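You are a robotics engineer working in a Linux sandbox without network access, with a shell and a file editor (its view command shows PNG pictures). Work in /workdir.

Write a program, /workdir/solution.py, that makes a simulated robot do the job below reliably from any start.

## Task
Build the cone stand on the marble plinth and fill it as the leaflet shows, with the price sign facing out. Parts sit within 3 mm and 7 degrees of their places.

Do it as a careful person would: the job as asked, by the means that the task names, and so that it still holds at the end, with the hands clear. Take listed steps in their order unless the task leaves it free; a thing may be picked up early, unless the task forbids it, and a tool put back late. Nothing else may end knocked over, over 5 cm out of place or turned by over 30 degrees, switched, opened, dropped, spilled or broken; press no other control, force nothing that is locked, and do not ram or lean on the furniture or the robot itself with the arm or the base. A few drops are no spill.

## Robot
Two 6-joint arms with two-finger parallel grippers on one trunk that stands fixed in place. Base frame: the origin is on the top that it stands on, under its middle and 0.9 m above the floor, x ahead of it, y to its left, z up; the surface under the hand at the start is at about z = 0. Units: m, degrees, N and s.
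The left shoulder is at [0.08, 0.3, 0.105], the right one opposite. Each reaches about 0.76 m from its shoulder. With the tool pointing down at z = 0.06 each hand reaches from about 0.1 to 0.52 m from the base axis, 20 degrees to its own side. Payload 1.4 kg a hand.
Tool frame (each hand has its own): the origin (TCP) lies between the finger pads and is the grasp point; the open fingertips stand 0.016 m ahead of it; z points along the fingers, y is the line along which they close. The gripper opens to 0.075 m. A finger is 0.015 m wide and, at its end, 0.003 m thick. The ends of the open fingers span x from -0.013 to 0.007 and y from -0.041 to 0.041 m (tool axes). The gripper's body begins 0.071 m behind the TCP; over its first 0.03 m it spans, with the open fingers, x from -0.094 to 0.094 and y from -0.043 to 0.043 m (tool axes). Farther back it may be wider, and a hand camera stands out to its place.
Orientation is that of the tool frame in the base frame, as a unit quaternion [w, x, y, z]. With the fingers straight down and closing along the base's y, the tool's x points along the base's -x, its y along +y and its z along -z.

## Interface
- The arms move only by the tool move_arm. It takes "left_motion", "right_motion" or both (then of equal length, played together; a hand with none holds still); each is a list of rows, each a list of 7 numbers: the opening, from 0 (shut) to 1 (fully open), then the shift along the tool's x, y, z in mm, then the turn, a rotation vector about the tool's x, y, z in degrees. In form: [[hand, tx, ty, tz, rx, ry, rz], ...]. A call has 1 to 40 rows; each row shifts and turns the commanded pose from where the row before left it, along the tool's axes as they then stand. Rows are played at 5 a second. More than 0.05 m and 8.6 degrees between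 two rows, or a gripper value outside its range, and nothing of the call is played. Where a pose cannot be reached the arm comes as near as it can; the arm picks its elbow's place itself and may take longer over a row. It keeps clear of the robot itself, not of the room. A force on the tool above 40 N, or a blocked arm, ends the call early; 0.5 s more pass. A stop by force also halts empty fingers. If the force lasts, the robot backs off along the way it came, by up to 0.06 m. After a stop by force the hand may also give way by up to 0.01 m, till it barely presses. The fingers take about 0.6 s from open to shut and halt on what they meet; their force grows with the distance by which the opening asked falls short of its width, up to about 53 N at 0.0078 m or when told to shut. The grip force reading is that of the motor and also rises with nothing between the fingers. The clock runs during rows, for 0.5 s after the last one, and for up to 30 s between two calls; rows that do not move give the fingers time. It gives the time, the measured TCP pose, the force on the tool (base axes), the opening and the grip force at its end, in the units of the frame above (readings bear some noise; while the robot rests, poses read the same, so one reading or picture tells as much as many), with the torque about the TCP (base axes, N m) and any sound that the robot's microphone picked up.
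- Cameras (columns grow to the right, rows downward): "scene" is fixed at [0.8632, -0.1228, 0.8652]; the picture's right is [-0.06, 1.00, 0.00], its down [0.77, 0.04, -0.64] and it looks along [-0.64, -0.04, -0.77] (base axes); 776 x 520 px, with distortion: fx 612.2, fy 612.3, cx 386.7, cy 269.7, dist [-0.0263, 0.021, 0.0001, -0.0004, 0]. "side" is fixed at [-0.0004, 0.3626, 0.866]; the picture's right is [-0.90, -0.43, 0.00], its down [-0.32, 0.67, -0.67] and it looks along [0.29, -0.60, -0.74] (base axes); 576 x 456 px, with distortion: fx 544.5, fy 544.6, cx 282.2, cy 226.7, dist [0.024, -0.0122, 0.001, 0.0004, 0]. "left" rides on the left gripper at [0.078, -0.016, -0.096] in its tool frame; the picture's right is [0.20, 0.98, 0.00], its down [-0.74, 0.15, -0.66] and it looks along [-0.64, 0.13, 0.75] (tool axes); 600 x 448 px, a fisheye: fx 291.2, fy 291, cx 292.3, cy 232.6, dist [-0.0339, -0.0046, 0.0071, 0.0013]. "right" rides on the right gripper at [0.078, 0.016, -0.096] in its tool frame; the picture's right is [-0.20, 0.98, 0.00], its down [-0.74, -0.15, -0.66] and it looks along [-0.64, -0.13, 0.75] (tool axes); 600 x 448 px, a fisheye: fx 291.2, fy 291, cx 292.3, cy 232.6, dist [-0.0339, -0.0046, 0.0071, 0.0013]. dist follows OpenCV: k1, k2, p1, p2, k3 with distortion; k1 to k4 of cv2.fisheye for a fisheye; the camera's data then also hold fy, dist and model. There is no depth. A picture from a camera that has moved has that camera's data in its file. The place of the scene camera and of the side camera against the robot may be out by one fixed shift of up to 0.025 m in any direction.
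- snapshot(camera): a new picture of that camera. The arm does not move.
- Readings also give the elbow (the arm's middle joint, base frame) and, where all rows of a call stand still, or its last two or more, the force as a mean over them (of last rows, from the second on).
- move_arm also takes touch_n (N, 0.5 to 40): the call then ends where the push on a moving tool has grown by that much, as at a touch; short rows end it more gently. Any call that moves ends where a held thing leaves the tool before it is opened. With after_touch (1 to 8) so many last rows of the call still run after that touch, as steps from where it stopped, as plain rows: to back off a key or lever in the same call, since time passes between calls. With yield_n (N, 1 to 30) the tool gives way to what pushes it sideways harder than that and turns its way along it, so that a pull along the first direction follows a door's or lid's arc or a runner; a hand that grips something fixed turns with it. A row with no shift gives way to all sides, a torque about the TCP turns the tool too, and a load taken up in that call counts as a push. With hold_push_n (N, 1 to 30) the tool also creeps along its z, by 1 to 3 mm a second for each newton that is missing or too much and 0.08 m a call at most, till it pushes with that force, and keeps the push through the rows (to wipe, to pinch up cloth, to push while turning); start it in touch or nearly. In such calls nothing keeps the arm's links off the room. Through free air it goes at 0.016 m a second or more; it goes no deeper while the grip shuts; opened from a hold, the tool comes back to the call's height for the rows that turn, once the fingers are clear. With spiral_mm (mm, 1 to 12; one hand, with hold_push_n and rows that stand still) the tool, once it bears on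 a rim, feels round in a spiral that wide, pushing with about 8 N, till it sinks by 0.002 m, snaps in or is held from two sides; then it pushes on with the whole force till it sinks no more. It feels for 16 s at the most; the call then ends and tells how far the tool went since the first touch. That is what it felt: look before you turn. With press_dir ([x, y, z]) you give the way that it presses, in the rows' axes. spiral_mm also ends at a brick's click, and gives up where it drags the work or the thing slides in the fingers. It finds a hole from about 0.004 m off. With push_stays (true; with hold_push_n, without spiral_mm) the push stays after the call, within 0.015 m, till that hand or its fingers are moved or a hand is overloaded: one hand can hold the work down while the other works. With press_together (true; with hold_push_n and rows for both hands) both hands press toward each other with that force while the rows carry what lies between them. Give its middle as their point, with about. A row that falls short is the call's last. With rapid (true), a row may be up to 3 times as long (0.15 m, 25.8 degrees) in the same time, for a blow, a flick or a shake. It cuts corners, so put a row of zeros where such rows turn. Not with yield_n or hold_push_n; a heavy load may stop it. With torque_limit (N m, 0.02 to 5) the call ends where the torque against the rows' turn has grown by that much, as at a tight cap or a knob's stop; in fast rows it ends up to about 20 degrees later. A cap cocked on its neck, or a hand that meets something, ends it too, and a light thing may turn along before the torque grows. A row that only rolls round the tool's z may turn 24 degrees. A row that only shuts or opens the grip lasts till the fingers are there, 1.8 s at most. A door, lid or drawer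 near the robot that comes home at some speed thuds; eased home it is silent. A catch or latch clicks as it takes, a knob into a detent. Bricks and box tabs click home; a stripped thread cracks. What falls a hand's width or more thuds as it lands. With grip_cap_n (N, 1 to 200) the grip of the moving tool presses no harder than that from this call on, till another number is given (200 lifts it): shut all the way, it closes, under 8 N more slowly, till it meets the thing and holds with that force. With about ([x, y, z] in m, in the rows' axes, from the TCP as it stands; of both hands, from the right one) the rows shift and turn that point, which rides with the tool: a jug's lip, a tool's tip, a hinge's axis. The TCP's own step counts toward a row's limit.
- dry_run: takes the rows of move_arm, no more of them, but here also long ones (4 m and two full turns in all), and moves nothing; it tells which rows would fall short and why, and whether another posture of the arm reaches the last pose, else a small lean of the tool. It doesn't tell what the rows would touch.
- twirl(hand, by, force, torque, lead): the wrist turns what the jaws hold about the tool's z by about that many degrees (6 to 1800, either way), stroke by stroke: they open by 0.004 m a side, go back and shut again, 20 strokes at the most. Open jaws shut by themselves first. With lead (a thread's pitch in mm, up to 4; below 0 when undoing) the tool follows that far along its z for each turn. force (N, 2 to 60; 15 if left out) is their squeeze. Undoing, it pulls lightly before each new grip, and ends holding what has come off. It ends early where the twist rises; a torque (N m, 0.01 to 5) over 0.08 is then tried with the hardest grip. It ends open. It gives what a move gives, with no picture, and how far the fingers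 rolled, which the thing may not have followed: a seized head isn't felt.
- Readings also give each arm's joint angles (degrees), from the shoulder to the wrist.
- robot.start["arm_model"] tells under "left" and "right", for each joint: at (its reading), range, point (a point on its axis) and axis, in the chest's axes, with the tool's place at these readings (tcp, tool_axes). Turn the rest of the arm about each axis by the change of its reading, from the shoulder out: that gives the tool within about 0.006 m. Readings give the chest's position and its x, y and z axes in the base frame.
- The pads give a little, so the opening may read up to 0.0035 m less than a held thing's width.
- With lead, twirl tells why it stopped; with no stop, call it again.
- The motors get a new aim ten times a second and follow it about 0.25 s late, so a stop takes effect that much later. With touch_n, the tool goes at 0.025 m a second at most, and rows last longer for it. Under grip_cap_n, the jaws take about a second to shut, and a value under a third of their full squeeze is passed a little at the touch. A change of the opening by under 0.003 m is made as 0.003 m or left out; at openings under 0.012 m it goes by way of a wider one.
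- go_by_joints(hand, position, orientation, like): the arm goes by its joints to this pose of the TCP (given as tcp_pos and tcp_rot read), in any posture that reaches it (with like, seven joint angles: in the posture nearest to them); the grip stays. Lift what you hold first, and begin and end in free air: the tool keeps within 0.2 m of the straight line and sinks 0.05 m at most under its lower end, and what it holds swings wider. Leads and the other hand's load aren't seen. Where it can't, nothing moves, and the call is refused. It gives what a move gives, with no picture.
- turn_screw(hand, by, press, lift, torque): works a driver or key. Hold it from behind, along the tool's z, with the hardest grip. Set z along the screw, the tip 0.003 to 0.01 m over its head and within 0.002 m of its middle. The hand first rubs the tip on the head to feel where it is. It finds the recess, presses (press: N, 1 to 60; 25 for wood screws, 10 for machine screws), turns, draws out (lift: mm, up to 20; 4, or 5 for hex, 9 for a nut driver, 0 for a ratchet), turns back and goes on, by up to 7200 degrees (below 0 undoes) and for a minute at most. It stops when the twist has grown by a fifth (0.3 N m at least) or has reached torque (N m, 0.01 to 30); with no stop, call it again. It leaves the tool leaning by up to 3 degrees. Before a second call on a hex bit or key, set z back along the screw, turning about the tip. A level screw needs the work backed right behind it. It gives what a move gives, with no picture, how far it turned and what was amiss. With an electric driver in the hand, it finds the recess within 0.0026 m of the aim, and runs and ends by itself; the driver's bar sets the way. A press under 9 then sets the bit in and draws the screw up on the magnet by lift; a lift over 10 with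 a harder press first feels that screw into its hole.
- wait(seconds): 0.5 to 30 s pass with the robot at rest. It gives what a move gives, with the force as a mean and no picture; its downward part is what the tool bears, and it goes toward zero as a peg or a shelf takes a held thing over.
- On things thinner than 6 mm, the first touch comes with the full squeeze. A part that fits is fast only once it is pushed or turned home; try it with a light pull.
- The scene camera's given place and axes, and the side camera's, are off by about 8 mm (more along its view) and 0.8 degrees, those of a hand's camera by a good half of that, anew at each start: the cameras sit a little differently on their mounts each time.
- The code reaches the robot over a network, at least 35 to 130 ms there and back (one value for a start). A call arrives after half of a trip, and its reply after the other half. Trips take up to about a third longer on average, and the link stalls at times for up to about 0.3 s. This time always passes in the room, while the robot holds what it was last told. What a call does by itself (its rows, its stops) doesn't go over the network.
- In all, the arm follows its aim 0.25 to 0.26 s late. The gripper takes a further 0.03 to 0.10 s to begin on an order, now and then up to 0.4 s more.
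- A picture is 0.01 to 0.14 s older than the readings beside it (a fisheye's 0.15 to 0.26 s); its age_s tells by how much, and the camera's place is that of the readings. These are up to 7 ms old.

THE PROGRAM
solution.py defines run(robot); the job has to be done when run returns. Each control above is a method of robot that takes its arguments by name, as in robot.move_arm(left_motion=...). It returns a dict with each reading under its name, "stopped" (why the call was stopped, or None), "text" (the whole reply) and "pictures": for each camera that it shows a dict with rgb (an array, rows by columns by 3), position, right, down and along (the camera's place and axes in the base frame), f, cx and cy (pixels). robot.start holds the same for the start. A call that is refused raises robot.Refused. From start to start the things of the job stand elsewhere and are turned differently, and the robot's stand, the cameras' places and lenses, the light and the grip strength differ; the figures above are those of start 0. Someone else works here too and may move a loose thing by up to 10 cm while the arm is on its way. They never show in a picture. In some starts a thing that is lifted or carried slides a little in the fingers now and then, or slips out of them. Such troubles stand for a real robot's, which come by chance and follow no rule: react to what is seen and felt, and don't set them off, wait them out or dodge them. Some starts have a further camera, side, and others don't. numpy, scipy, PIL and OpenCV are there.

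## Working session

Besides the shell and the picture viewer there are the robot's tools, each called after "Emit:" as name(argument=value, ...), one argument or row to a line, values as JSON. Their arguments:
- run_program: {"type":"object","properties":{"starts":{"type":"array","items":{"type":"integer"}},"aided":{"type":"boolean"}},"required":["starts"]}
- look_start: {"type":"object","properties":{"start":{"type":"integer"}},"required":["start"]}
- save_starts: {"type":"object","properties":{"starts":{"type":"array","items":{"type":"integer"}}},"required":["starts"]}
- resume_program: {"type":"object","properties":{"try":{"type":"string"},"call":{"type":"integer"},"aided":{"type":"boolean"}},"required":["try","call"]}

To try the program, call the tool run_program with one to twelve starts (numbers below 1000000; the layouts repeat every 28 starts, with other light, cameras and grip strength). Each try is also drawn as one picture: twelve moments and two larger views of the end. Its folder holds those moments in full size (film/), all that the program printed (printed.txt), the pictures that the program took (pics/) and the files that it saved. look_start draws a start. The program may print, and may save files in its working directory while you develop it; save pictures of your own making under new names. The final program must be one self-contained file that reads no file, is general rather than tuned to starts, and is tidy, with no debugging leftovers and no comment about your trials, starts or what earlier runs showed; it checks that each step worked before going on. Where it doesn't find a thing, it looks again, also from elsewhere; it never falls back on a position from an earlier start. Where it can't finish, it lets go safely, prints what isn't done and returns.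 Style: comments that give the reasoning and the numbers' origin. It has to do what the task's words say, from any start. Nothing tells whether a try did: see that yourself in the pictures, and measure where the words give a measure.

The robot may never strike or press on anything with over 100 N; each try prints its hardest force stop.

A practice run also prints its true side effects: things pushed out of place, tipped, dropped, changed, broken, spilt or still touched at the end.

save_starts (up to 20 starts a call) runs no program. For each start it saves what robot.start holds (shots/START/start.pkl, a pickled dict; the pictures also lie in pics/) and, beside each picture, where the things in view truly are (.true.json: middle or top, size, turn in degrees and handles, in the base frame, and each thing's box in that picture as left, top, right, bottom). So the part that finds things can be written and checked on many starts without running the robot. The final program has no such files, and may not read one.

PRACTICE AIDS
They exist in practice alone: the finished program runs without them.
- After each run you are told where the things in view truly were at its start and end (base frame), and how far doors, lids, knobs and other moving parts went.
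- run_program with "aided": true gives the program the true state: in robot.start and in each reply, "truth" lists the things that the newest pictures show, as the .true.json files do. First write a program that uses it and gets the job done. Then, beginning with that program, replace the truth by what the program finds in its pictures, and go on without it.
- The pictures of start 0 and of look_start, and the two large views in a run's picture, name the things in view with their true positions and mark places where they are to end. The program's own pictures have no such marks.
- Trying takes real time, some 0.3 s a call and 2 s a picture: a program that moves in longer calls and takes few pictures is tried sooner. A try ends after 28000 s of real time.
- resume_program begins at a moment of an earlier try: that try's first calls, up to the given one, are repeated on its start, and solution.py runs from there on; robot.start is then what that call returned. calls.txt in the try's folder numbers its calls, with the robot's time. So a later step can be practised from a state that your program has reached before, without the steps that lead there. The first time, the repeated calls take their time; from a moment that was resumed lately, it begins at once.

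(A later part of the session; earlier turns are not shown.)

```bash
cd /workdir; cat src/p7*.py
```

```text
# ---------------------------------------------------------------- the job

def level(x, y, z, yaw_deg=0):
    return shift(x, y, z) @ turn(Z, yaw_deg * DEG)


class Seat:
    """A place for a thing, on a carrier or on the table. The thing comes down to it from above.

    depth: how long the tab and its slot overlap; 0 for a loose fit.
    stages: the heights at which the hand halts to look and to correct.
    releases: the heights at which it may let go, where there is no room to go all the way.
    doubt_allowed: with more, the other hand has to watch. It is about half of what a tab's
    chamfer catches, or of the room round a cone's tip."""

    def __init__(self, carrier, local, depth=0, stages=(25, 8), releases=(0,), doubt_allowed=None):
        self.carrier, self.local, self.depth, self.releases = carrier, local, depth, releases
        self.stages = (depth + 16, depth + 3.5) if depth else stages
        self.doubt_allowed = doubt_allowed or (1 if depth else 2)

    @property
    def pose(self):
        return self.carrier.pose @ self.local if self.carrier else self.local


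# The next step with a thing: the tool's pose is that for taking it or, once it is held, for leaving it.
Step = collections.namedtuple('Step', 'risk arm grasp tool seat')


class Job(Mover):
    FOOT, TAB = 13.5, 18  # the lengths of the parts' lower tabs and of an upright's upper one
    FAR_SIDE = 640  # the x from which the kitchen's other things stand
    CONE_GRIP = 14  # N; enough for a cone's weight, and gentle on its paper

    def __init__(self, robot):
        super().__init__(robot)
        new = self.scene.new
        upright, shelf, sign = upright_shape(), shelf_shape(), sign_shape()
        cones = [ConeShape(colour) for colour in (RED, YELLOW, GREEN)]
        standard_grasps(upright, shelf, sign, cones)
        self.plinth = plinth = new('plinth', plinth_shape(), flat=True)
        self.parts_board = board = new('parts board', parts_board_shape(), flat=True)
        self.cone_board = new('cone board', cone_board_shape(), flat=True)
        self.leaflet = new('leaflet', leaflet_shape(), flat=True)
        self.shelf = new('shelf', shelf)
        self.uprights = [new(f'{which} upright', upright) for which in ('first', 'second')]
        self.sign = new('price sign', sign)
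        self.cones = [new(f'{name} cone', shape) for name, shape in zip(('red', 'yellow', 'green'), cones)]
        self.cap = new('bottle cap', cap_shape(), flat=True)

        # Where the parts wait on their board, and where the leaflet has them.
        slots = [level(70, 10, HOLDER_TOP, 90), level(70, -80, HOLDER_TOP, 90), level(70, 100, HOLDER_TOP)]
        self.shelf.seats = [Seat(board, level(-50, 0, HOLDER_TOP + 4, 90), releases=(1,))]
        self.sign.seats = [Seat(board, slot @ way @ shift(0, 0, -SIGN_FOOT), self.FOOT)
                           for slot in slots[::-1] for way in (EYE, HALF_TURN)]
        for part, way in zip(self.uprights, (1, -1)):
            part.seats = [Seat(board, slot @ shift(0, 0, -UPRIGHT_FOOT), self.FOOT) for slot in slots[:2][::way]]
        for part in (self.shelf, self.sign, *self.uprights):
            part.put(board, part.seats[0].local, spread(1, 1))
        upright_z = PLINTH_TOP - UPRIGHT_FOOT
        self.end_slots = [Seat(plinth, level(x, ROW_Y, upright_z, 90), self.FOOT) for x in (-SLOT_X, SLOT_X)]
        self.goals = dict(zip(self.uprights, self.end_slots))
        self.goals[self.shelf] = Seat(plinth, level(0, ROW_Y, upright_z + UPRIGHT_SHOULDER + 4), self.TAB)
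        for cone, x in zip(self.cones, (-CONE_PITCH, 0, CONE_PITCH)):  # the tip stands in the plinth's hole
            self.goals[cone] = Seat(plinth, level(x, ROW_Y, 73), stages=(90, 34, 24), releases=(1.5, 10))
        self.goals[self.sign] = Seat(plinth, level(0, SIGN_Y, PLINTH_TOP - SIGN_FOOT), self.FOOT, releases=(0, 7),
                                     doubt_allowed=0.2)
        for part, goal in self.goals.items():
            part.seats = part.seats + (self.end_slots if part in self.uprights else [goal])
        self.done, self.failures, self.halts = set(), collections.Counter(), collections.Counter()

    # ---- getting to know the table and the arms

    def explore(self):
        """Finds all things. Until then the hands stay above the tallest loose thing, and short of
        the far side, where the leaflet and the bottle stand."""
        self.scene.keep_out = [Solid([[(150, 0), (900, 0), (900, 280), (575, 280), (490, 140), (150, 140)]], 2000, ON_EDGE)]
        for arm in self.arms:  # leaning the upper arm back lifts the hand straight off what lies under it
            postures = np.linspace(arm.q, arm.q - [0, 26 * DEG, 0, 0, 0, 0], 8)[1:]
            self.play(arm, link_frames(SHOULDERS[arm.side], postures)[:, 6])
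        self.overlook()
        wanted = [self.plinth, self.parts_board, self.cone_board, self.leaflet, *self.cones]
        spots = itertools.cycle(self.SPOTS)
        for count in range(3 * len(self.SPOTS)):
            unsure = [thing for thing in wanted if not thing.confirmed or thing.misses]
            if not unsure:
                return self.fence()
            found = [thing for thing in unsure if thing.known and not thing.misses]
            self.survey(found[count % len(found)].pose[:2, 3] if found and count % 4 < 3 else next(spots))
        raise Trouble('not found: ' + ', '.join(thing.name for thing in unsure))

    def fence(self, bay=(0, 0)):
        """Keeps the arms off the far side, whose jars and bottles are not modelled. A part that
        has got there shows a free patch, so there may be a bay round it, just big enough for the fingers."""
        x, y = bay
        fronts = (self.FAR_SIDE, y - 1085, 2000), (max(self.FAR_SIDE, x + 70), y, 170), (self.FAR_SIDE, y + 1085, 2000)
        self.scene.keep_out = [block((300, width, 230), (front + 150, middle, 115)) for front, middle, width in fronts]

    def calibrate(self):
        """Lets each arm look at the plinth and at its own board from the most telling postures."""
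        for arm in self.arms[::-1]:
            self.park(self.other(arm))
            board = min(self.parts_board, self.cone_board, key=lambda board: norm((board.pose - arm.base)[:2, 3]))
            for things in [[self.plinth]] * 4 + [[board, *self.scene.cargo(board)]] * 3:
                self.inspect(arm, things, (170, 330))

    # ---- choosing how to bring a thing to its seat

    def lift(self, thing):
        """How far a thing has to go straight up to come clear of what holds it."""
        balls = moved_balls(thing.pose, thing.shape.balls)
        return next((height for height in (28, 40, 55, 70)
                     if self.scene.clearance(balls + [0, 0, height, 0], [thing]) > 5), 90)

    def prospects(self, arm, thing, seat, tools, widths):
        """For each grasp: the merit of leaving the thing at a seat, the tool's pose, and the release."""
        planner = Planner(self.scene, arm, [thing], alone=True)
        merits, poses = zip(*(planner.best_tools(thing.shape, shift(0, 0, release) @ seat.pose, tools, widths,
                                                 LEAVING, seat.stages[0] - release) for release in seat.releases))
        merits = np.array(merits) - 2 * np.arange(len(merits))[:, None]
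        best, each = merits.argmax(0), np.arange(len(tools))
        return merits[best, each], np.array(poses)[best, each], np.array(seat.releases)[best]

    def held_prospect(self, thing, seat):
        arm = thing.carrier
        return [each[0] for each in self.prospects(arm, thing, seat, inv(thing.local)[None], np.array([arm.gap]))]

    def bare_spots(self, thing, rests):
        """Random seats on the table or on a board, 2 cm clear of all else."""
        others = [(solid, inv(frame)) for solid, frame in self.scene.solids([thing])]
        boards = self.parts_board, self.cone_board
        for _ in range(1500):
            T = level(RANDOM.uniform(170, 470), RANDOM.uniform(*sorted(board.pose[1, 3] for board in boards)), 0,
                      RANDOM.uniform(0, 360)) @ RANDOM.choice(rests)
            balls = moved_balls(T, thing.shape.balls)
            on = [board for board in boards if (abs(moved(inv(board.pose), balls[:, :3])[:, :2]) < [122, 132]).all()]
            floors = [board.shape.solids[0] for board in on]
            T, balls = shift(0, 0, BOARD_TOP * len(on)) @ T, balls + [0, 0, BOARD_TOP * len(on), 0]
            if all((solid.distance(moved(back, balls[:, :3])) > balls[:, 3] + 20).all()
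                   for solid, back in others if not any(solid is floor for floor in floors)):
                yield Seat(None, T, releases=(1.5,))

    def stopovers(self, thing):
        """Seats where a thing can be left and taken anew; those in which it stands come first."""
        seats = [seat for seat in thing.seats if seat.carrier is self.parts_board]
        if thing is self.sign:  # its foot also goes into the cones' rack, turned any way
            seats += [Seat(self.cone_board, level(RACK_X, y, RACK_TOP - SIGN_FOOT, yaw + 15 * hole), self.FOOT)
                      for yaw in (0, 180, 90, 270, 45, 225, 135, 315) for hole, y in enumerate(RACK_HOLES)]
        others = [part.pose for part in self.goals if part.known and part is not thing]
        yield from (seat for seat in seats if all(norm((other - seat.pose)[:2, 3]) > 20 for other in others))
        yield from self.bare_spots(thing, thing.shape.rests[:1] if thing in self.cones else thing.shape.rests)

    def plan(self, thing, goal, stopovers=()):
        """The first step of the least risky way to the goal: straight there, or by stopovers at
        which the grasp is changed. Risks add up along a way; 1 is a mere trifle, 10 is bold."""
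        grasps = thing.shape.grasps
        halt = 3 + 2 * self.halts[thing]  # the price of a stopover grows, so that there is an end to them

        def risk(merit):
            return np.maximum(6 - merit, 0) ** 2 / 12 + (10 - merit) / 10

        def leg(here, there):
            return here + there + 0.4 * grasps.costs

        if thing.held:
            taking = 0
        else:
            merits, tools = zip(*(Planner(self.scene, arm, [thing], alone=True).best_tools(
                thing.shape, thing.pose, grasps.tools, grasps.widths, TAKING, self.lift(thing)) for arm in self.arms))
            taking = risk(np.array(merits))
        tables, steps = [], []  # for each seat: the risks of all grasps there, and the best step to it
        for seat in itertools.chain([goal], itertools.islice(stopovers, 45)):
            tables.append(risk(np.array([self.prospects(arm, thing, seat, grasps.tools, grasps.widths)[0]
                                         for arm in self.arms])))
            if thing.held:
                merit, tool, _ = self.held_prospect(thing, seat)
                steps.append(Step(risk(merit), thing.carrier, None, tool, seat))
            else:
                risks = leg(taking, tables[-1])
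                side, grasp = np.unravel_index(risks.argmin(), risks.shape)
                steps.append(Step(risks.min(), self.arms[side], grasp, tools[side][grasp], seat))
            legs = halt + np.array([leg(table, np.array(tables)).min((1, 2)) for table in tables])
            onward = np.r_[0, (legs + np.r_[0, legs[1:, 0]]).min(1)[1:]]  # by one more stopover at most
            best = min((step._replace(risk=step.risk + rest) for step, rest in zip(steps, onward)),
                       key=lambda step: step.risk)
            # No stopover can do better than the best taking and the best leaving.
            least = halt + leg(0, tables[0]).min() + (0 if thing.held else leg(taking, 0).min())
            if best.risk <= least + 1 + len(steps) / 8:
                break
        return best

    # ---- taking and leaving

    def pick(self, thing, step):
        arm, width = step.arm, thing.shape.grasps.widths[step.grasp]
        relative, rise = inv(thing.pose) @ step.tool, self.lift(thing)
        self.park(self.other(arm))
        self.set_gap(arm, opening(width, TAKING))
        self.travel(arm, arm.posture(step.tool @ shift(0, 0, -BACK_OFF)))
        self.look(arm.camera, [thing])
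        tips = np.array([(0, -width / 2, 10), (0, width / 2, 10)])

        def aim(back):
            tool = thing.pose @ relative
            if not thing.is_sure or norm((tool - step.tool)[:3, 3]) > 12:
                raise Trouble(f'the {thing.name} is no longer where it was')
            return tool @ shift(0, 0, -back)

        try:
            self.steer(arm, lambda: aim(25), tips, 2, [thing])
            self.steer(arm, lambda: aim(0), tips, 1.2, [thing], slack=7)  # a finger may touch what the thing lies by
            before = aim(0)
            self.set_gap(arm, 0, grip_cap_n=self.CONE_GRIP if thing in self.cones else 200)
            if not max(width - 8, 2) < arm.gap < width + 5:
                raise Trouble(f'the fingers did not close on the {thing.name}')
        except Trouble:
            self.set_gap(arm, opening(width, TAKING))
            self.glide(arm, step.tool @ shift(0, 0, -BACK_OFF))
            raise
        # The pads centre and square the thing; only what is off within their plane stays so.
        off = step_between(before, arm.pose) * [1, 0, 1, 0, 1, 0]
        thing.put(arm, inv(relative @ motion(off)),
                  spread(1, (2, 1.5, 2)) if thing in self.cones else spread((1, 0.5, 1), (1.2, 1.5, 1.2)))
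        arm.held, thing.misses = thing, 0
        self.glide(arm, shift(0, 0, rise) @ arm.pose, 4)
        self.look(arm.camera, [thing])

    def place(self, thing, seat):
        arm = thing.carrier
        _, tool, release = self.held_prospect(thing, seat)
        turned = inv(seat.pose) @ shift(0, 0, -release) @ tool @ thing.local  # the symmetry that was chosen
        subjects = [thing, seat.carrier] if seat.carrier else []
        points = thing.shape.balls[:, :3]
        heights = moved(seat.pose @ turned, points)[:, 2]
        lowest = points[heights < heights.min() + 5]

        def aim(height):
            now = shift(0, 0, height) @ seat.pose @ turned @ inv(thing.local)
            if not all(each.is_sure for each in subjects) or norm((now - tool)[:2, 3]) > 30:
                raise Trouble(f'the {thing.name} or its seat is not where it should be')
            return now

        def doubt():  # how far sideways the lowest points may be from where they are believed
            J = np.array([np.r_[axis, np.cross(point, axis)] for point in lowest for axis in (X, Y)])
            return np.sqrt(dot(J @ self.scene.belief.doubt(seat.carrier, thing)[1], J).max())

        def come_to(height, tolerance):
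            return self.steer(arm, lambda: aim(height), moved(thing.local, lowest), tolerance, subjects)

        self.park(self.other(arm))
        self.travel(arm, arm.posture(aim(seat.stages[0])))
        self.look(arm.camera, subjects)
        try:
            for attempt in range(5):
                for height in seat.stages[:-1]:
                    seen = come_to(height, 2)
                if subjects and (attempt or thing not in seen or doubt() > seat.doubt_allowed):
                    self.watch(arm, subjects)
                come_to(seat.stages[-1], 0.7 if seat.depth else 1.5)
                self.lower(arm, aim, release or -5)
                if not subjects:  # a bare spot cannot be missed
                    break
                thing.loosen(thing.leeway / 4)
                self.look_on(arm, subjects)
                if self.offset(thing, seat)[0] < release + 3:
                    break
                self.back_up(arm, seat)
            else:
                raise Trouble(f'the {thing.name} does not go into its place')
        except Trouble:
            if arm.held:
                self.back_up(arm, seat)
            raise
        self.park(self.other(arm))
        arm.held = None
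        thing.put(seat.carrier, seat.local @ turned, spread((1.5, 1.5, 3), 3))
        self.set_gap(arm, opening(max(arm.gap, 6), LEAVING))
        self.glide(arm, arm.pose @ shift(0, 0, -BACK_OFF))
        self.look(arm.camera, [thing])

    def lower(self, arm, aim, bottom):
        """Brings the held thing down to a height above its seat, or until it bears on something.

        The soft arm swerves under load, so each short step steers back to the seat's axis. What
        catches on the lip of its hole is rubbed round it under a light push."""
        free_lag = (arm.read - arm.command)[2, 3]
        for _ in range(8):
            height, push = (arm.pose - aim(0))[2, 3], (arm.read - arm.command)[2, 3] - free_lag  # about 1 N a mm
            if height < bottom or push > (11 if height > 3 else 5):
                break
            if push > 5:
                self.play(arm, [shift(x, y, 0) @ arm.command for x, y in [*disc(3)[::8], *disc(3)[::8], (0, 0)]])
            self.glide(arm, aim(max(height - 6, bottom - 1)), 3)
        self.relax(arm)

    def put_down(self, thing):
        """Leaves a held thing on a bare spot: at rest if the grasp allows, or else as it hangs."""
        balls = moved_balls(thing.pose, thing.shape.balls)
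        hanging = pose(thing.pose[:3, :3], (thing.pose[2, 3] - (balls[:, 2] - balls[:, 3]).min()) * Z)
        for rests in (thing.shape.rests, [hanging], [hanging]):
            seats = itertools.islice(self.bare_spots(thing, rests), 40)
            merit, seat = max(((self.held_prospect(thing, seat)[0], seat) for seat in seats),
                              key=lambda pair: pair[0], default=(-1, None))
            if merit > 0:
                try:
                    return self.place(thing, seat)
                except Trouble as trouble:
                    if not thing.held:
                        raise
                    print(trouble)
        raise Trouble(f'there is no room to put the {thing.name} down')

    def back_up(self, arm, seat):
        """Lifts the held thing straight out of its seat."""
        self.glide(arm, shift(0, 0, max(seat.stages[0] - (arm.held.pose - seat.pose)[2, 3], 0)) @ arm.pose, 4)
        arm.strain(1.5)

    def watch(self, arm, things):
        """Brings the other hand's camera to where it sees both the held thing and its seat."""
        arm.held.loosen(spread(0.5, 1))  # many pictures from one camera share their faults
        self.watcher = self.other(arm) if self.inspect(self.other(arm), things, (150, 380)) else None

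    # ---- checking, and the order of the work

    def offset(self, thing, seat):
        """How far (mm) and by what angle a thing is from a seat, up to its symmetries."""
        steps = np.array([step_between(seat.pose @ symmetry, thing.pose) for symmetry in thing.shape.symmetries])
        if thing in self.cones:
            steps[:, 5] = 0
        return norm(steps[0, :3]), norm(steps[:, 3:], axis=1).min()

    def check(self, thing):
        """Looks whether a thing sits in its place. A near miss gets a second and a third look."""
        self.done.discard(thing)
        for _ in range(3):
            self.locate(thing)
            if thing in self.uprights:
                nearest = min(self.end_slots, key=lambda slot: self.offset(thing, slot))
                if self.offset(thing, nearest)[0] < 20:
                    self.goals[thing] = nearest
            distance, angle = self.offset(thing, self.goals[thing])
            if distance < 2.4 and angle < 5.5 * DEG:  # a little within the task's 3 mm and 7 degrees
                thing.hand_over(self.plinth, spread(0.5, 1))
                self.done.add(thing)
            if thing in self.done or distance > 8:
                break
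            thing.loosen(thing.leeway / 2)
        return thing in self.done

    def next_part(self):
        """The part that the leaflet's order calls for; None when all are done."""
        for part in self.goals:
            if part.held or not part.known:  # a lost part may lie anywhere, so nothing else can go on
                return part
        uprights = [upright for upright in self.uprights if upright not in self.done]
        if uprights:  # either may go into either slot
            taken = [self.goals[upright] for upright in self.uprights if upright in self.done]
            for upright in uprights:
                if not upright.is_sure and self.check(upright):
                    return self.next_part()
            pairs = [(upright, slot) for upright in uprights for slot in self.end_slots if slot not in taken]
            upright, self.goals[upright] = min(pairs, key=lambda pair: self.plan(*pair).risk + self.failures[pair[0]])
            return upright
        red, yellow, green = self.cones  # the middle one goes in best while it has no neighbours
        cones = sorted([yellow, red, green], key=lambda cone: self.failures[cone])
        return next((part for part in [self.shelf, *cones, self.sign] if part not in self.done), None)

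    def advance(self, thing):
        """Takes a thing to its place or to a stopover, and checks the outcome."""
        if thing.held and not thing.is_sure and not self.inspect(self.other(thing.carrier), [thing]) >= {thing}:
            self.put_down(thing)  # it has shifted in the fingers, and is easier to find on the table
        if self.cap.known and not self.cap.is_sure and self.cap.misses:
            self.cap.lose()  # too small to be worth a search; it is found again in passing
        for other in self.scene.things:  # whatever has been moved may be in the way
            if other.confirmed and other.misses > 1 and not other.held and other is not thing:
                self.check(other) if other in self.done else self.locate(other)
        if not self.plinth.is_sure:
            self.locate(self.plinth)
        if not thing.held and self.check(thing):
            return
        goal, stopovers = self.goals[thing], []
        while True:
            step = self.plan(thing, goal, itertools.chain(stopovers, self.stopovers(thing)))
            # A cone that lies awkwardly waits for its turn to come again: the others may make room.
            if step.risk > (9 + 6 * self.failures[thing] if thing in self.cones and not thing.held else 40):
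                if thing.held:
                    self.put_down(thing)
                else:
                    self.fence(thing.pose[:2, 3])
                    thing.loosen(thing.leeway)  # it may not lie quite as it seemed to
                raise Trouble(f'no good grasp brings the {thing.name} on')
            try:
                if thing.held:
                    self.place(thing, step.seat)
                    break
                self.pick(thing, step)
                stopovers = [step.seat]
            except Trouble:
                if thing.held or thing.is_sure:
                    step.arm.setbacks.append(step.tool)
                raise
        if step.seat is not goal:
            self.halts[thing] += 1
        elif not self.check(thing):
            raise Trouble(f'the {thing.name} has not stayed in its place')

    def review(self):
        """Looks the finished stand over; a part that does not show in its place is checked by itself."""
        parts, seen = list(self.goals), set()
        for part in parts:
            part.loosen(part.leeway / 3)
        for _ in range(3):
            seen |= self.inspect(self.arm_for(self.plinth.pose[:3, 3]), [self.plinth, *parts], (190, 300))
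        for part in parts:
            if part not in seen or not part.is_sure or self.offset(part, self.goals[part])[0] > 2.4:
                self.check(part)

    def build(self):
        self.explore()
        self.calibrate()
        for _ in range(60):
            thing = None
            try:
                thing = self.next_part()
                if thing:
                    self.advance(thing)
                else:
                    self.review()
                    if self.done >= set(self.goals):
                        return
            except Trouble as trouble:
                print(trouble)
                self.failures[thing] += trouble.weight
                if self.failures[thing] > 10:
                    return

    def finish(self):
        """Puts down whatever is still held, takes the hands away and tells what is not done."""
        for arm in self.arms:
            try:
                if arm.held:
                    self.put_down(arm.held)
                self.park(arm)
            except Trouble as trouble:
                print(trouble)
        missing = [part.name for part in self.goals if part not in self.done]
        print('Not in place: ' + ', '.join(missing) if missing else 'The stand is built and filled.')


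def run(robot):
    job = Job(robot)
    try:
        job.build()
    except Trouble as trouble:
        print(trouble)
    job.finish()
```

```bash
cd /workdir; cat src/p1*.py src/p2*.py
```

```text
"""Build the cone stand on the marble plinth and fill it as the leaflet shows.

The leaflet's steps: two uprights into the plinth's end slots, the shelf onto their tabs, the
red, yellow and green cone into the shelf (left to right, seen from the sign's side), and last
the price sign into its slot with the text facing out.

The arms read their own pose wrong by several degrees, while the slots leave half a millimetre
of play. So the program fits the outlines of the known shapes to the hand cameras' pictures and
feeds them to one Kalman filter, which learns the errors of both arms together with the places
of all things. Grasps, views and paths are planned on that estimate, and every pick and every
placing is checked in new pictures.

Lengths are in mm and angles in radians; the robot's interface is converted where it is called.
"""
import collections
import copy
import itertools

import cv2
import numpy as np
from numpy.linalg import inv, norm
from scipy.spatial.transform import Rotation

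DEG = np.pi / 180
X, Y, Z = np.eye(3)
EYE = np.eye(4)
RANDOM = np.random.default_rng(1)


class Trouble(Exception):
    """A step did not work; the message says what is amiss."""
    weight = 1  # how much it counts toward giving up


class NotFound(Trouble):
    """A search of the whole table was in vain."""
    weight = 4


# ---------------------------------------------------------------- poses
# Poses are 4 x 4 matrices. All helpers also take stacks of them.

def rotation(vector):
    vector = np.array(vector, float)
    return Rotation.from_rotvec(vector.reshape(-1, 3)).as_matrix().reshape(*vector.shape[:-1], 3, 3)


def pose(R, p):
    R, p = np.asarray(R, float), np.asarray(p, float)
    T = np.zeros(np.broadcast_shapes(R.shape[:-2], p.shape[:-1]) + (4, 4))
    T[..., :3, :3], T[..., :3, 3], T[..., 3, 3] = R, p, 1
    return T


def shift(x, y, z):
    return pose(np.eye(3), np.stack(np.broadcast_arrays(x, y, z), -1))


def turn(axis, angle):
    return pose(rotation(np.multiply.outer(angle, axis)), np.zeros(3))


def motion(step):
    """The pose that a six-vector (shift, rotation vector) stands for."""
    step = np.asarray(step, float)
    return pose(rotation(step[..., 3:]), step[..., :3])


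def step_between(A, B):
    """The six-vector that takes pose A to pose B, in A's own axes."""
    D = inv(A) @ B
    return np.r_[D[:3, 3], Rotation.from_matrix(D[:3, :3]).as_rotvec()]


def adjoint(T):
    """Converts a small step in T's own axes into the same motion in the outer axes."""
    R = T[:3, :3]
    return np.block([[R, np.cross(T[:3, 3], R.T).T], [np.zeros((3, 3)), R]])


def moved(T, points):
    return points @ np.swapaxes(T[..., :3, :3], -1, -2) + T[..., None, :3, 3]


def unit(v):
    return v / np.maximum(norm(v, axis=-1, keepdims=True), 1e-9)


def dot(a, b):
    return np.einsum('...i,...i', a, b)


def spread(shift_mm, turn_deg):
    """Standard deviations of a pose, each given for all three axes or axis by axis."""
    return np.r_[np.broadcast_to(shift_mm, 3), np.broadcast_to(turn_deg, 3) * DEG]


def straight(A, B, step_mm=12, step_deg=4):
    """Poses on the straight way from A to B, both included."""
    step = step_between(A, B)
    count = int(max(norm(step[:3]) / step_mm, norm(step[3:]) / (step_deg * DEG))) + 1
    return A @ motion(np.linspace(0, 1, count + 1)[:, None] * step)


# ---------------------------------------------------------------- the arm's build
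# Link lengths and joint ranges are those of robot.start["arm_model"], with each joint's zero
# moved so that all joints at zero make the offsets below line up with the base axes.

JOINT_AXES = np.array([Z, Y, Y, Y, X, Z])
LINKS = np.array([[0, 0, 0], [20, 0, 0], [0, 0, 264], [245, 0, 60], [0, 0, -74], [0, 0, 0]], float)
FLANGE = pose(np.diag([-1, 1, -1]), [-44, 0, -166.3])
JOINT_LOW = np.array([-148, -88, -88, -178, -88, -118]) * DEG
JOINT_HIGH = np.array([148, 118, 85, -2, 88, 118]) * DEG
SHOULDERS = {'left': shift(60, 300, 105), 'right': shift(60, -300, 105)}


def link_frames(base, q):
    """The frames of the six joints and of the tool, (..., 7, 4, 4)."""
    T, frames = base, []
    for joint, (axis, link) in enumerate(zip(JOINT_AXES, LINKS)):
        T = T @ pose(rotation(q[..., joint, None] * axis), link)
        frames.append(T)
    return np.stack(frames + [T @ FLANGE], -3)


def joint_angles(base, tool):
    """Joint angles for tool poses, in closed form; NaN where the arm is too short.

    The last two axes meet in a point of the arm's upright plane, which gives the first joint.
    The tool's z then gives the wrist's pitch and yaw, and a triangle shoulder and elbow."""
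    T = inv(base) @ tool @ inv(FLANGE)
    x, y, z = np.moveaxis(T[..., :3, 3], -1, 0)
    heading = np.arctan2(y, x)
    R = rotation(-heading[..., None] * Z) @ T[..., :3, :3]
    yaw = -np.arcsin(np.clip(R[..., 1, 2], -1, 1))
    pitch = np.arctan2(R[..., 0, 2], R[..., 2, 2])
    roll = np.arctan2(R[..., 1, 0], R[..., 1, 1])
    out = np.hypot(x, y) - LINKS[1, 0] - LINKS[4, 2] * np.sin(pitch)
    up = z - LINKS[4, 2] * np.cos(pitch)
    upper, fore = norm(LINKS[2]), norm(LINKS[3])
    cosine = (out ** 2 + up ** 2 - upper ** 2 - fore ** 2) / (2 * upper * fore)
    bend = np.where(abs(cosine) <= 1, np.arccos(np.clip(cosine, -1, 1)), np.nan)
    shoulder = np.arctan2(out, up) - np.arctan2(fore * np.sin(bend), upper + fore * np.cos(bend))
    elbow = bend - np.arctan2(LINKS[3, 0], LINKS[3, 2])
    return np.stack([heading, shoulder, elbow, pitch - shoulder - elbow, yaw, roll], -1)


def joint_room(q):
    """How far the tightest joint is from its end; a nearly straight elbow counts as an end."""
    straight_elbow = 12 * DEG - np.arctan2(LINKS[3, 0], LINKS[3, 2])
    room = np.minimum(np.minimum(q - JOINT_LOW, JOINT_HIGH - q).min(-1), q[..., 2] - straight_elbow)
    return np.nan_to_num(room, nan=-1)


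def weight_torques(frames):
    """Torque (N m) of the arm's own weight about each joint; the masses (kg) are rough guesses
    that only set the shape of the sag, whose size the filter learns."""
    p = frames[:, :3, 3] / 1000
    axes = np.einsum('jab,jb->ja', frames[:6, :3, :3], JOINT_AXES)
    masses = [(1, 1.2, (p[1] + p[2]) / 2), (2, 1.0, (p[2] + p[3]) / 2), (3, 0.4, p[4]),
              (5, 0.9, p[5] - 0.06 * axes[5])]
    torques = np.zeros(6)
    for last, mass, centre in masses:
        torques[:last + 1] += dot(np.cross(centre - p[:last + 1], -9.8 * mass * Z), axes[:last + 1])
    return torques


# The robot's bulk as balls (x, y, z, radius), for clearance and for what hides what. The sizes
# are those of the task's description, filled in from pictures of one hand taken by the other.
GAP_OPEN = 75.0
FINGER_SECTIONS = [(13.5, -2, 3), (8, -7, 3.5), (2, -12, 4), (-5, -18, 5), (-13, -26, 6.5),
                   (-22, -35, 9.5), (-33, -47, 14), (-45, -66, 19), (-58, -92, 23)]  # z, back, thick
FINGER = np.array([(x, thick / 2, z, thick / 2 + 0.3) for z, back, thick in FINGER_SECTIONS
                   for x in np.linspace(back + thick / 2, 8 - thick / 2,
                                        int((8 - back) / max(6, 1.2 * thick)) + 1)]
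                  + [(4, thick - 4, z, 4.5) for z, back, thick in FINGER_SECTIONS[-4:]])
PALM = np.array([(x, y, -78, 18) for x in (-74, -52, -30, -9) for y in (-25, 0, 25)]
                + [(-44, 0, z, 33) for z in (-105, -135, -165)]
                + [(x, 0, -118, 12) for x in (0, 20, 40, 60)] + [(90, 0, -113, 24)], float)
ARM_BALLS = ([(0, (0, 0, z), 42) for z in (-70, -30)]
             + [(1, (0, 0, z), 40) for z in np.linspace(0, 264, 7)]
             + [(2, (x, 0, 60), 36) for x in np.linspace(10, 245, 7)]
             + [(3, (0, 0, -40), 38), (3, (30, 0, -74), 38), (3, (65, 0, -74), 38)])  # frame, centre, radius


def hand_balls(side, gap):
    """The balls of a hand in its tool frame; the fingers come first."""
    finger = FINGER + [0, gap / 2, 0, 0]
    palm = PALM.copy()
    palm[:, 1] += (-16 if side == 'left' else 16) * np.clip((palm[:, 0] + 9) / 99, 0, 1)
    return np.vstack([finger, finger * [1, -1, 1, 1], palm])


def arm_balls(frames):
    index, centres, radii = (np.array(column) for column in zip(*ARM_BALLS))
    at = moved(frames[..., index, :, :], centres[:, None, :].astype(float))[..., 0, :]
    return np.concatenate([at, np.broadcast_to(radii[:, None], at.shape[:-1] + (1,))], -1)


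def moved_balls(T, balls):
    at = moved(T, balls[:, :3])
    return np.concatenate([at, np.broadcast_to(balls[:, 3:], at.shape[:-1] + (1,))], -1)


# ---------------------------------------------------------------- the things' shapes
# All measures were fitted to pictures of the parts from many sides.

WHITE, DARK, WOOD, PINK, RED, YELLOW, GREEN = range(7)
ON_EDGE = turn(X, 90 * DEG)  # stands an outline up: its second axis becomes z


class Solid:
    """An outline with holes and its distance field. It is extruded to its thickness, or,
    without one, turned about its second axis."""

    def __init__(self, rings, thickness=None, frame=EYE):
        self.rings = [np.array(ring, float) for ring in rings]
        self.thickness, self.frame = thickness, frame
        low, high = self.rings[0].min(0), self.rings[0].max(0)
        half = thickness / 2 if thickness else high[0]
        self.low, self.high = np.r_[low, -half], np.r_[high, half]
        self.pixel, self.corner = max(0.25, (high - low).max() / 600), low - 12
        mask = np.zeros(((high - low + 24) / self.pixel).astype(int)[::-1], np.uint8)
        cv2.fillPoly(mask, [np.rint((ring - self.corner) / self.pixel * 16).astype(np.int32)
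                            for ring in self.rings], 1, shift=4)
        self.field = self.pixel * (cv2.distanceTransform(1 - mask, cv2.DIST_L2, 5)
                                   - cv2.distanceTransform(mask, cv2.DIST_L2, 5))

    def box_distance(self, points):
        beyond = np.maximum(self.low - points, points - self.high)
        return norm(np.maximum(beyond, 0), axis=-1) + np.minimum(beyond.max(-1), 0)

    def distance(self, points):
        """Signed distance of points given in the solid's own frame."""
        u, v, w = np.moveaxis(points, -1, 0)
        if not self.thickness:
            u = np.hypot(u, w)
        rows, columns = self.field.shape
        flat = self.field[np.clip((v - self.corner[1]) / self.pixel + 0.5, 0, rows - 1).astype(int),
                          np.clip((u - self.corner[0]) / self.pixel + 0.5, 0, columns - 1).astype(int)]
        if self.thickness:
            deep = abs(w) - self.thickness / 2
            flat = np.where((flat > 0) & (deep > 0), np.hypot(flat, deep), np.maximum(flat, deep))
        return np.maximum(flat, self.box_distance(points))

    def blocks(self, eye, points):
        """Which of the sight lines from the eye to the points pass through the solid."""
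        ray = points - eye
        ends = (np.array([self.low, self.high])[:, None] - eye) / np.where(ray == 0, 1e-9, ray)
        enter = np.maximum(ends.min(0).max(-1), 0)
        leave = np.minimum(ends.max(0).min(-1), 1 - 1.5 / norm(ray, axis=-1))
        hit = enter < leave
        along = np.linspace(enter[hit], leave[hit], 14)[1:-1, :, None]
        hit[hit] = self.distance(eye + along * ray[hit]).min(0, initial=1) < -0.5
        return hit

    def balls(self):
        """Balls that fill the solid, for its clearance while it is carried."""
        if not self.thickness:
            heights = np.linspace(self.low[1] + 2, self.high[1] - 8, 14)
            centres = np.outer(heights, Y)
            radii = np.maximum(-self.distance(centres), 2) + 1
        else:
            half = self.thickness / 2
            axes = [np.linspace(low + half, high - half, int((high - low) / (3.5 * half)) + 2)
                    for low, high in zip(self.low[:2], self.high[:2])]
            centres = np.array(list(itertools.product(*axes, [0])))
            centres = centres[self.distance(centres) < 1]
            radii = np.full(len(centres), half)
        return np.c_[moved(self.frame, centres), radii]


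def disc(radius, x=0, y=0):
    angles = np.linspace(0, 2 * np.pi, 64, endpoint=False)
    return radius * np.c_[np.cos(angles), np.sin(angles)] + [x, y]


def oblong(width, height, x=0, y=0, corner=0):
    """A rectangle, counter-clockwise, with rounded corners if a radius is given."""
    signs = np.array([(1, 1), (-1, 1), (-1, -1), (1, -1)])
    centres = signs * [width / 2 - corner, height / 2 - corner] + [x, y]
    return np.repeat(centres, 16, 0) + disc(corner) if corner else centres


def mirrored(half):
    """The whole outline of a right half that is listed from bottom to top."""
    half = np.array(half, float)
    return np.vstack([half, half[::-1] * [-1, 1]])


def block(size, centre):
    return Solid([oblong(*size[:2])], size[2], shift(*centre))


# When an edge shows: as part of the silhouette; the same, but not beyond a face that is seen at a
# glancing angle; whenever its face shows; the same, even at a glancing angle; or as the
# silhouette of its wall alone, while the face is turned away.
SILHOUETTE, NOT_GLANCING, WITH_FACE, EVEN_GLANCING, WITHOUT_FACE = range(5)


def ring_edges(ring, spacing, frame, level, face, colour, when, hole=False):
    """Samples along a ring that lies at a level of a frame, on a face that looks up or down.

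    A row holds the point, the normal of that face, the normal of the wall beside it, when the
    edge shows, and its inner colour."""
    sides = np.roll(ring, -1, 0) - ring
    lengths = norm(sides, axis=1)
    ends = np.cumsum(lengths)
    count = max(int(ends[-1] / spacing), 8)
    arcs = (np.arange(count) + 0.5) * ends[-1] / count
    side = np.searchsorted(ends, arcs)
    along = unit(sides)
    points = ring[side] + along[side] * (arcs - ends[side] + lengths[side])[:, None]
    sharp = ring[dot(along, np.roll(along, 1, 0)) < 0.85]
    keep = norm(points[:, None] - sharp, axis=2).min(1, initial=9) > 1.2  # corners blur
    walls = np.c_[along[side, 1], -along[side, 0], np.zeros(count)] * (-1 if hole else 1)
    return np.c_[moved(frame, np.c_[points, np.full(count, level)]),
                 np.tile(face * frame[:3, 2], (count, 1)), walls @ frame[:3, :3].T,
                 np.full(count, when), np.full(count, colour)][keep]


def solid_edges(solid, spacing, colour, rings=(0,), faces=(1, -1), when=SILHOUETTE):
    return np.vstack([ring_edges(solid.rings[ring], spacing, solid.frame, face * solid.thickness / 2,
                                 face, colour, when, hole=ring > 0)
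                      for ring in rings for face in faces])


def corner_edges(solid, colour):
    """Samples on the short edges that run across a plate at its outer corners."""
    ring, R = solid.rings[0], solid.frame[:3, :3]
    along = unit(np.roll(ring, -1, 0) - ring)
    walls = np.c_[along[:, 1], -along[:, 0], np.zeros(len(ring))]
    before = np.roll(walls, 1, 0)
    return np.array([np.r_[moved(solid.frame, np.array([[*ring[i], level]]))[0], R @ before[i],
                           R @ unit(walls[i] - before[i] * dot(walls[i], before[i])), SILHOUETTE, colour]
                     for i in np.flatnonzero(np.cross(before, walls)[:, 2] > 0.7)
                     for level in (-solid.thickness / 5, solid.thickness / 5)])


class Shape:
    """What is known of a kind of thing.

    edges: the samples that are fitted to pictures; those that are telling fix its size.
    creases: points along all edges of its solids, fitted or not.
    rests: the poses in which it lies or stands on a surface at z = 0.
    symmetries: the turns that leave it looking the same.
    roughness: how far (mm) even a perfect fit of this model may be off."""

    def __init__(self, colour, solids, edges, rests=(EYE,), symmetries=(EYE,), roughness=0.15):
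        self.colour, self.solids = colour, solids
        self.size = norm(solids[0].high - solids[0].low)
        self.roughness = np.diag(spread(roughness, 1.5 * roughness / self.size / DEG) ** 2)
        self.edges = np.vstack(edges)
        self.when, self.colours = self.edges[:, 9:].T.astype(int)
        self.telling = np.ones(len(self.edges), bool)
        # An edge that runs away from the eye is short in the picture, so fewer of its samples count.
        self.dither = np.arange(len(self.edges)) * 0.618 % 1 * 0.7
        self.rests, self.symmetries = np.array(rests), np.array(symmetries)
        self.balls = solids[0].balls()
        self.creases = np.vstack([np.zeros((0, 3))] + [solid_edges(solid, 1.5, colour, range(len(solid.rings)))[:, :3]
                                                       for solid in solids if solid.thickness])

    def outline(self, eye, pick=slice(None)):
        """The edge samples as seen from an eye in the shape's frame: their points, the directions
        across them that lead away from their colour, and whether they face the eye."""
        points, face, wall = np.split(self.edges[pick, :9], 3, 1)
        ray = unit(points - eye[..., None, :])
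        a, b = dot(ray, face), dot(ray, wall)
        across = unit(abs(a)[..., None] * wall - (np.sign(a) * b)[..., None] * face)
        showing = np.choose(self.when[pick], [(a < 0) != (b < 0), np.where(b < 0, a >= 0, a < -0.25),
                                              a < -0.2, a < -0.04, (a > -0.04) & (b < 0)])
        return np.broadcast_to(points, ray.shape), across, showing & (np.hypot(a, b) > self.dither[pick])


class ConeShape(Shape):
    """A paper cone with a white band and snacks on top; z runs from the tip to the rim."""
    SLOPE, TIP, RIM, TOP = 0.2195, -66.5, 50.5, 66.5  # heights from the middle of the whole
    RIM_RADIUS = 28

    def __init__(self, colour):
        body = Solid([mirrored([(self.radius(self.TIP), self.TIP), (self.RIM_RADIUS, self.RIM),
                                (19, self.TOP)])], frame=ON_EDGE)
        heights = np.r_[np.arange(self.TIP + 4, 31, 3.5), 42, 45, 48]
        flanks = np.zeros((2 * len(heights), 11))
        flanks[:, 2], flanks[:, 1], flanks[:, 10] = np.repeat(heights, 2), np.tile([1, -1], len(heights)), colour
        self.flank_count = len(flanks)
        lean = np.arctan(self.SLOPE)
        lying = shift(0, 0, self.radius(0) * np.cos(lean)) @ turn(Y, 90 * DEG - lean)
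        hoops = [self.hoop(34, 1, colour), self.hoop(39, -1, colour), self.hoop(self.RIM, 1, colour),
                 self.hoop(self.RIM, 1, colour, WITHOUT_FACE)]
        super().__init__(colour, [body], [flanks, *hoops], [lying, shift(0, 0, -self.TIP)],
                         turn(Z, np.arange(0, 360, 15) * DEG), 0.5)
        self.telling[:self.flank_count] = False  # its flanks would fit a cone of any size

    def radius(self, height):
        return self.RIM_RADIUS + self.SLOPE * (height - self.RIM)

    def hoop(self, height, way, colour, when=WITH_FACE):
        """Samples on a circle where the paper's colour ends, going up (way = 1) or down."""
        out = np.c_[disc(1)[::2], np.zeros(32)]
        return np.c_[out * self.radius(height) + height * Z, unit(out - self.SLOPE * Z),
                     way * unit(out * self.SLOPE + Z), np.full(32, when), np.full(32, colour)]

    def outline(self, eye, pick=slice(None)):
        """The two flanks run where the sight lines graze the cone, so they move with the eye."""
        points, across, showing = (np.array(part) for part in super().outline(eye, pick))
        flank = np.arange(len(self.edges))[pick] < self.flank_count
        side, height = self.edges[pick][flank][:, 1:3].T
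        x, y, z = np.moveaxis(eye[..., None, :], -1, 0)
        cosine = self.radius(z) / np.maximum(np.hypot(x, y), 1e-6)
        angle = np.arctan2(y, x) + side * np.arccos(np.clip(cosine, -1, 1))
        out = np.stack([np.cos(angle), np.sin(angle), 0 * angle], -1)
        points[..., flank, :] = out * self.radius(height)[:, None] + np.outer(height, Z)
        across[..., flank, :] = unit(out - self.SLOPE * Z)
        showing[..., flank] = abs(cosine) < 0.9
        return points, across, showing


HALF_TURN = turn(Z, np.pi)
PLINTH_TOP = 22
SLOT_X, ROW_Y, CONE_PITCH, SIGN_Y = 115, 14, 68, -40  # the plinth's holes; the sign's side is -y
UPRIGHT_FOOT, UPRIGHT_SHOULDER = -30.25, 25.75  # heights of the upright's ledges above its middle
SIGN_FOOT = -12.25


def plinth_shape():
    body = Solid([oblong(270, 116, corner=4), oblong(24.8, 6.8, 0, SIGN_Y)]
                 + [oblong(6.8, 40.8, x, ROW_Y) for x in (-SLOT_X, SLOT_X)]
                 + [disc(7, x, ROW_Y) for x in (-CONE_PITCH, 0, CONE_PITCH)],
                 PLINTH_TOP, shift(0, 0, PLINTH_TOP / 2))
    return Shape(WHITE, [body], [solid_edges(body, 9, WHITE, faces=[1], when=WITH_FACE),
                                 solid_edges(body, 4, WHITE, range(1, 7), [1], WITH_FACE)])


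def upright_shape():
    along = np.linspace(-1, 1, 21)
    waist = np.c_[19.3 + 8.7 * along ** 2, np.linspace(UPRIGHT_FOOT, UPRIGHT_SHOULDER, 21)]
    body = Solid([mirrored([(20, -43.75), (20, UPRIGHT_FOOT), *waist, (14, UPRIGHT_SHOULDER), (14, 43.75)])],
                 6, ON_EDGE)
    return Shape(PINK, [body], [solid_edges(body, 2.5, PINK), corner_edges(body, PINK)],
                 [shift(0, 0, 3) @ ON_EDGE], [EYE, HALF_TURN])


def shelf_shape():
    body = Solid([oblong(260, 58, corner=10)] + [disc(21, x) for x in (-CONE_PITCH, 0, CONE_PITCH)]
                 + [oblong(6.8, 28.8, x) for x in (-SLOT_X, SLOT_X)], 8)
    return Shape(WHITE, [body], [solid_edges(body, 6, WHITE, range(4)),
                                 solid_edges(body, 4, WHITE, (4, 5), when=WITH_FACE)],
                 [shift(0, 0, 4)], [EYE, HALF_TURN, turn(X, np.pi), turn(Y, np.pi)])


def sign_shape():
    """The text is on a black panel on the face that looks along -y. The panel's wooden frame is
    1.5 mm wide and looks black too in shade, so the middle of the frame serves as its edge.
    At a glancing angle, the varnish mirrors what lies beyond it."""
    body = Solid([mirrored([(12, -25.75), (12, SIGN_FOOT), (29, SIGN_FOOT), (29, 25.75)])], 6, ON_EDGE)
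    wood = solid_edges(body, 2.2, WOOD, when=NOT_GLANCING)
    wood[(wood[:, 1] < 0) & (wood[:, 2] > SIGN_FOOT - 0.1), 9] = WITHOUT_FACE
    panel = ring_edges(oblong(56.5, 36.5, 0, 6.75), 2.2, ON_EDGE, 3, 1, DARK, EVEN_GLANCING)
    return Shape(WOOD, [body], [wood, corner_edges(body, WOOD), panel],
                 [shift(0, 0, 3) @ turn(X, way * 90 * DEG) for way in (1, -1)], roughness=0.25)


BOARD_TOP, HOLDER_TOP = 10, 24
RACK_X, RACK_HOLES, RACK_TOP = -30, (0, -85, 85), 60


def parts_board_shape():
    """A board with a slotted holder for the uprights and the sign, and two bearers for the shelf."""
    base = block((260, 280, BOARD_TOP), (0, 0, BOARD_TOP / 2))
    holder = Solid([oblong(50, 250, corner=3), oblong(26, 8, 0, 100), oblong(8, 42, 0, 10), oblong(8, 42, 0, -80)],
                   14, shift(70, 0, 17))
    return Shape(WOOD, [base, holder] + [block((70, 10, 14), (-50, y, 17)) for y in (-95, 95)],
                 [solid_edges(base, 9, WOOD)], roughness=0.5)


def cone_board_shape():
    """A board with a rack, whose three holes look black."""
    base = block((260, 280, BOARD_TOP), (0, 0, BOARD_TOP / 2))
    rack = Solid([oblong(56, 250)] + [disc(14.5, 0, y) for y in RACK_HOLES], 50, shift(RACK_X, 0, 35))
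    holes = [ring_edges(disc(14.5, RACK_X, y), 4, EYE, RACK_TOP, 1, DARK, WITH_FACE) for y in RACK_HOLES]
    return Shape(WOOD, [base, rack], [solid_edges(base, 9, WOOD)] + holes, roughness=0.5)


def leaflet_shape():
    """A card that leans back on a stand and faces -y."""
    card = Solid([oblong(420, 300, 0, 150)], 3, shift(0, -95.5, 5) @ turn(X, 60.3 * DEG))
    stand = Solid([[(-92, 0), (97, 0), (40, 225)]], 270, turn(Z, 90 * DEG) @ ON_EDGE)
    return Shape(WHITE, [card, stand], [solid_edges(card, 9, WHITE, faces=[1], when=WITH_FACE)], roughness=3)


def cap_shape():
    body = Solid([disc(16)], 14, shift(0, 0, 7))
    return Shape(WHITE, [body], [solid_edges(body, 2.5, WHITE)], roughness=1)
```

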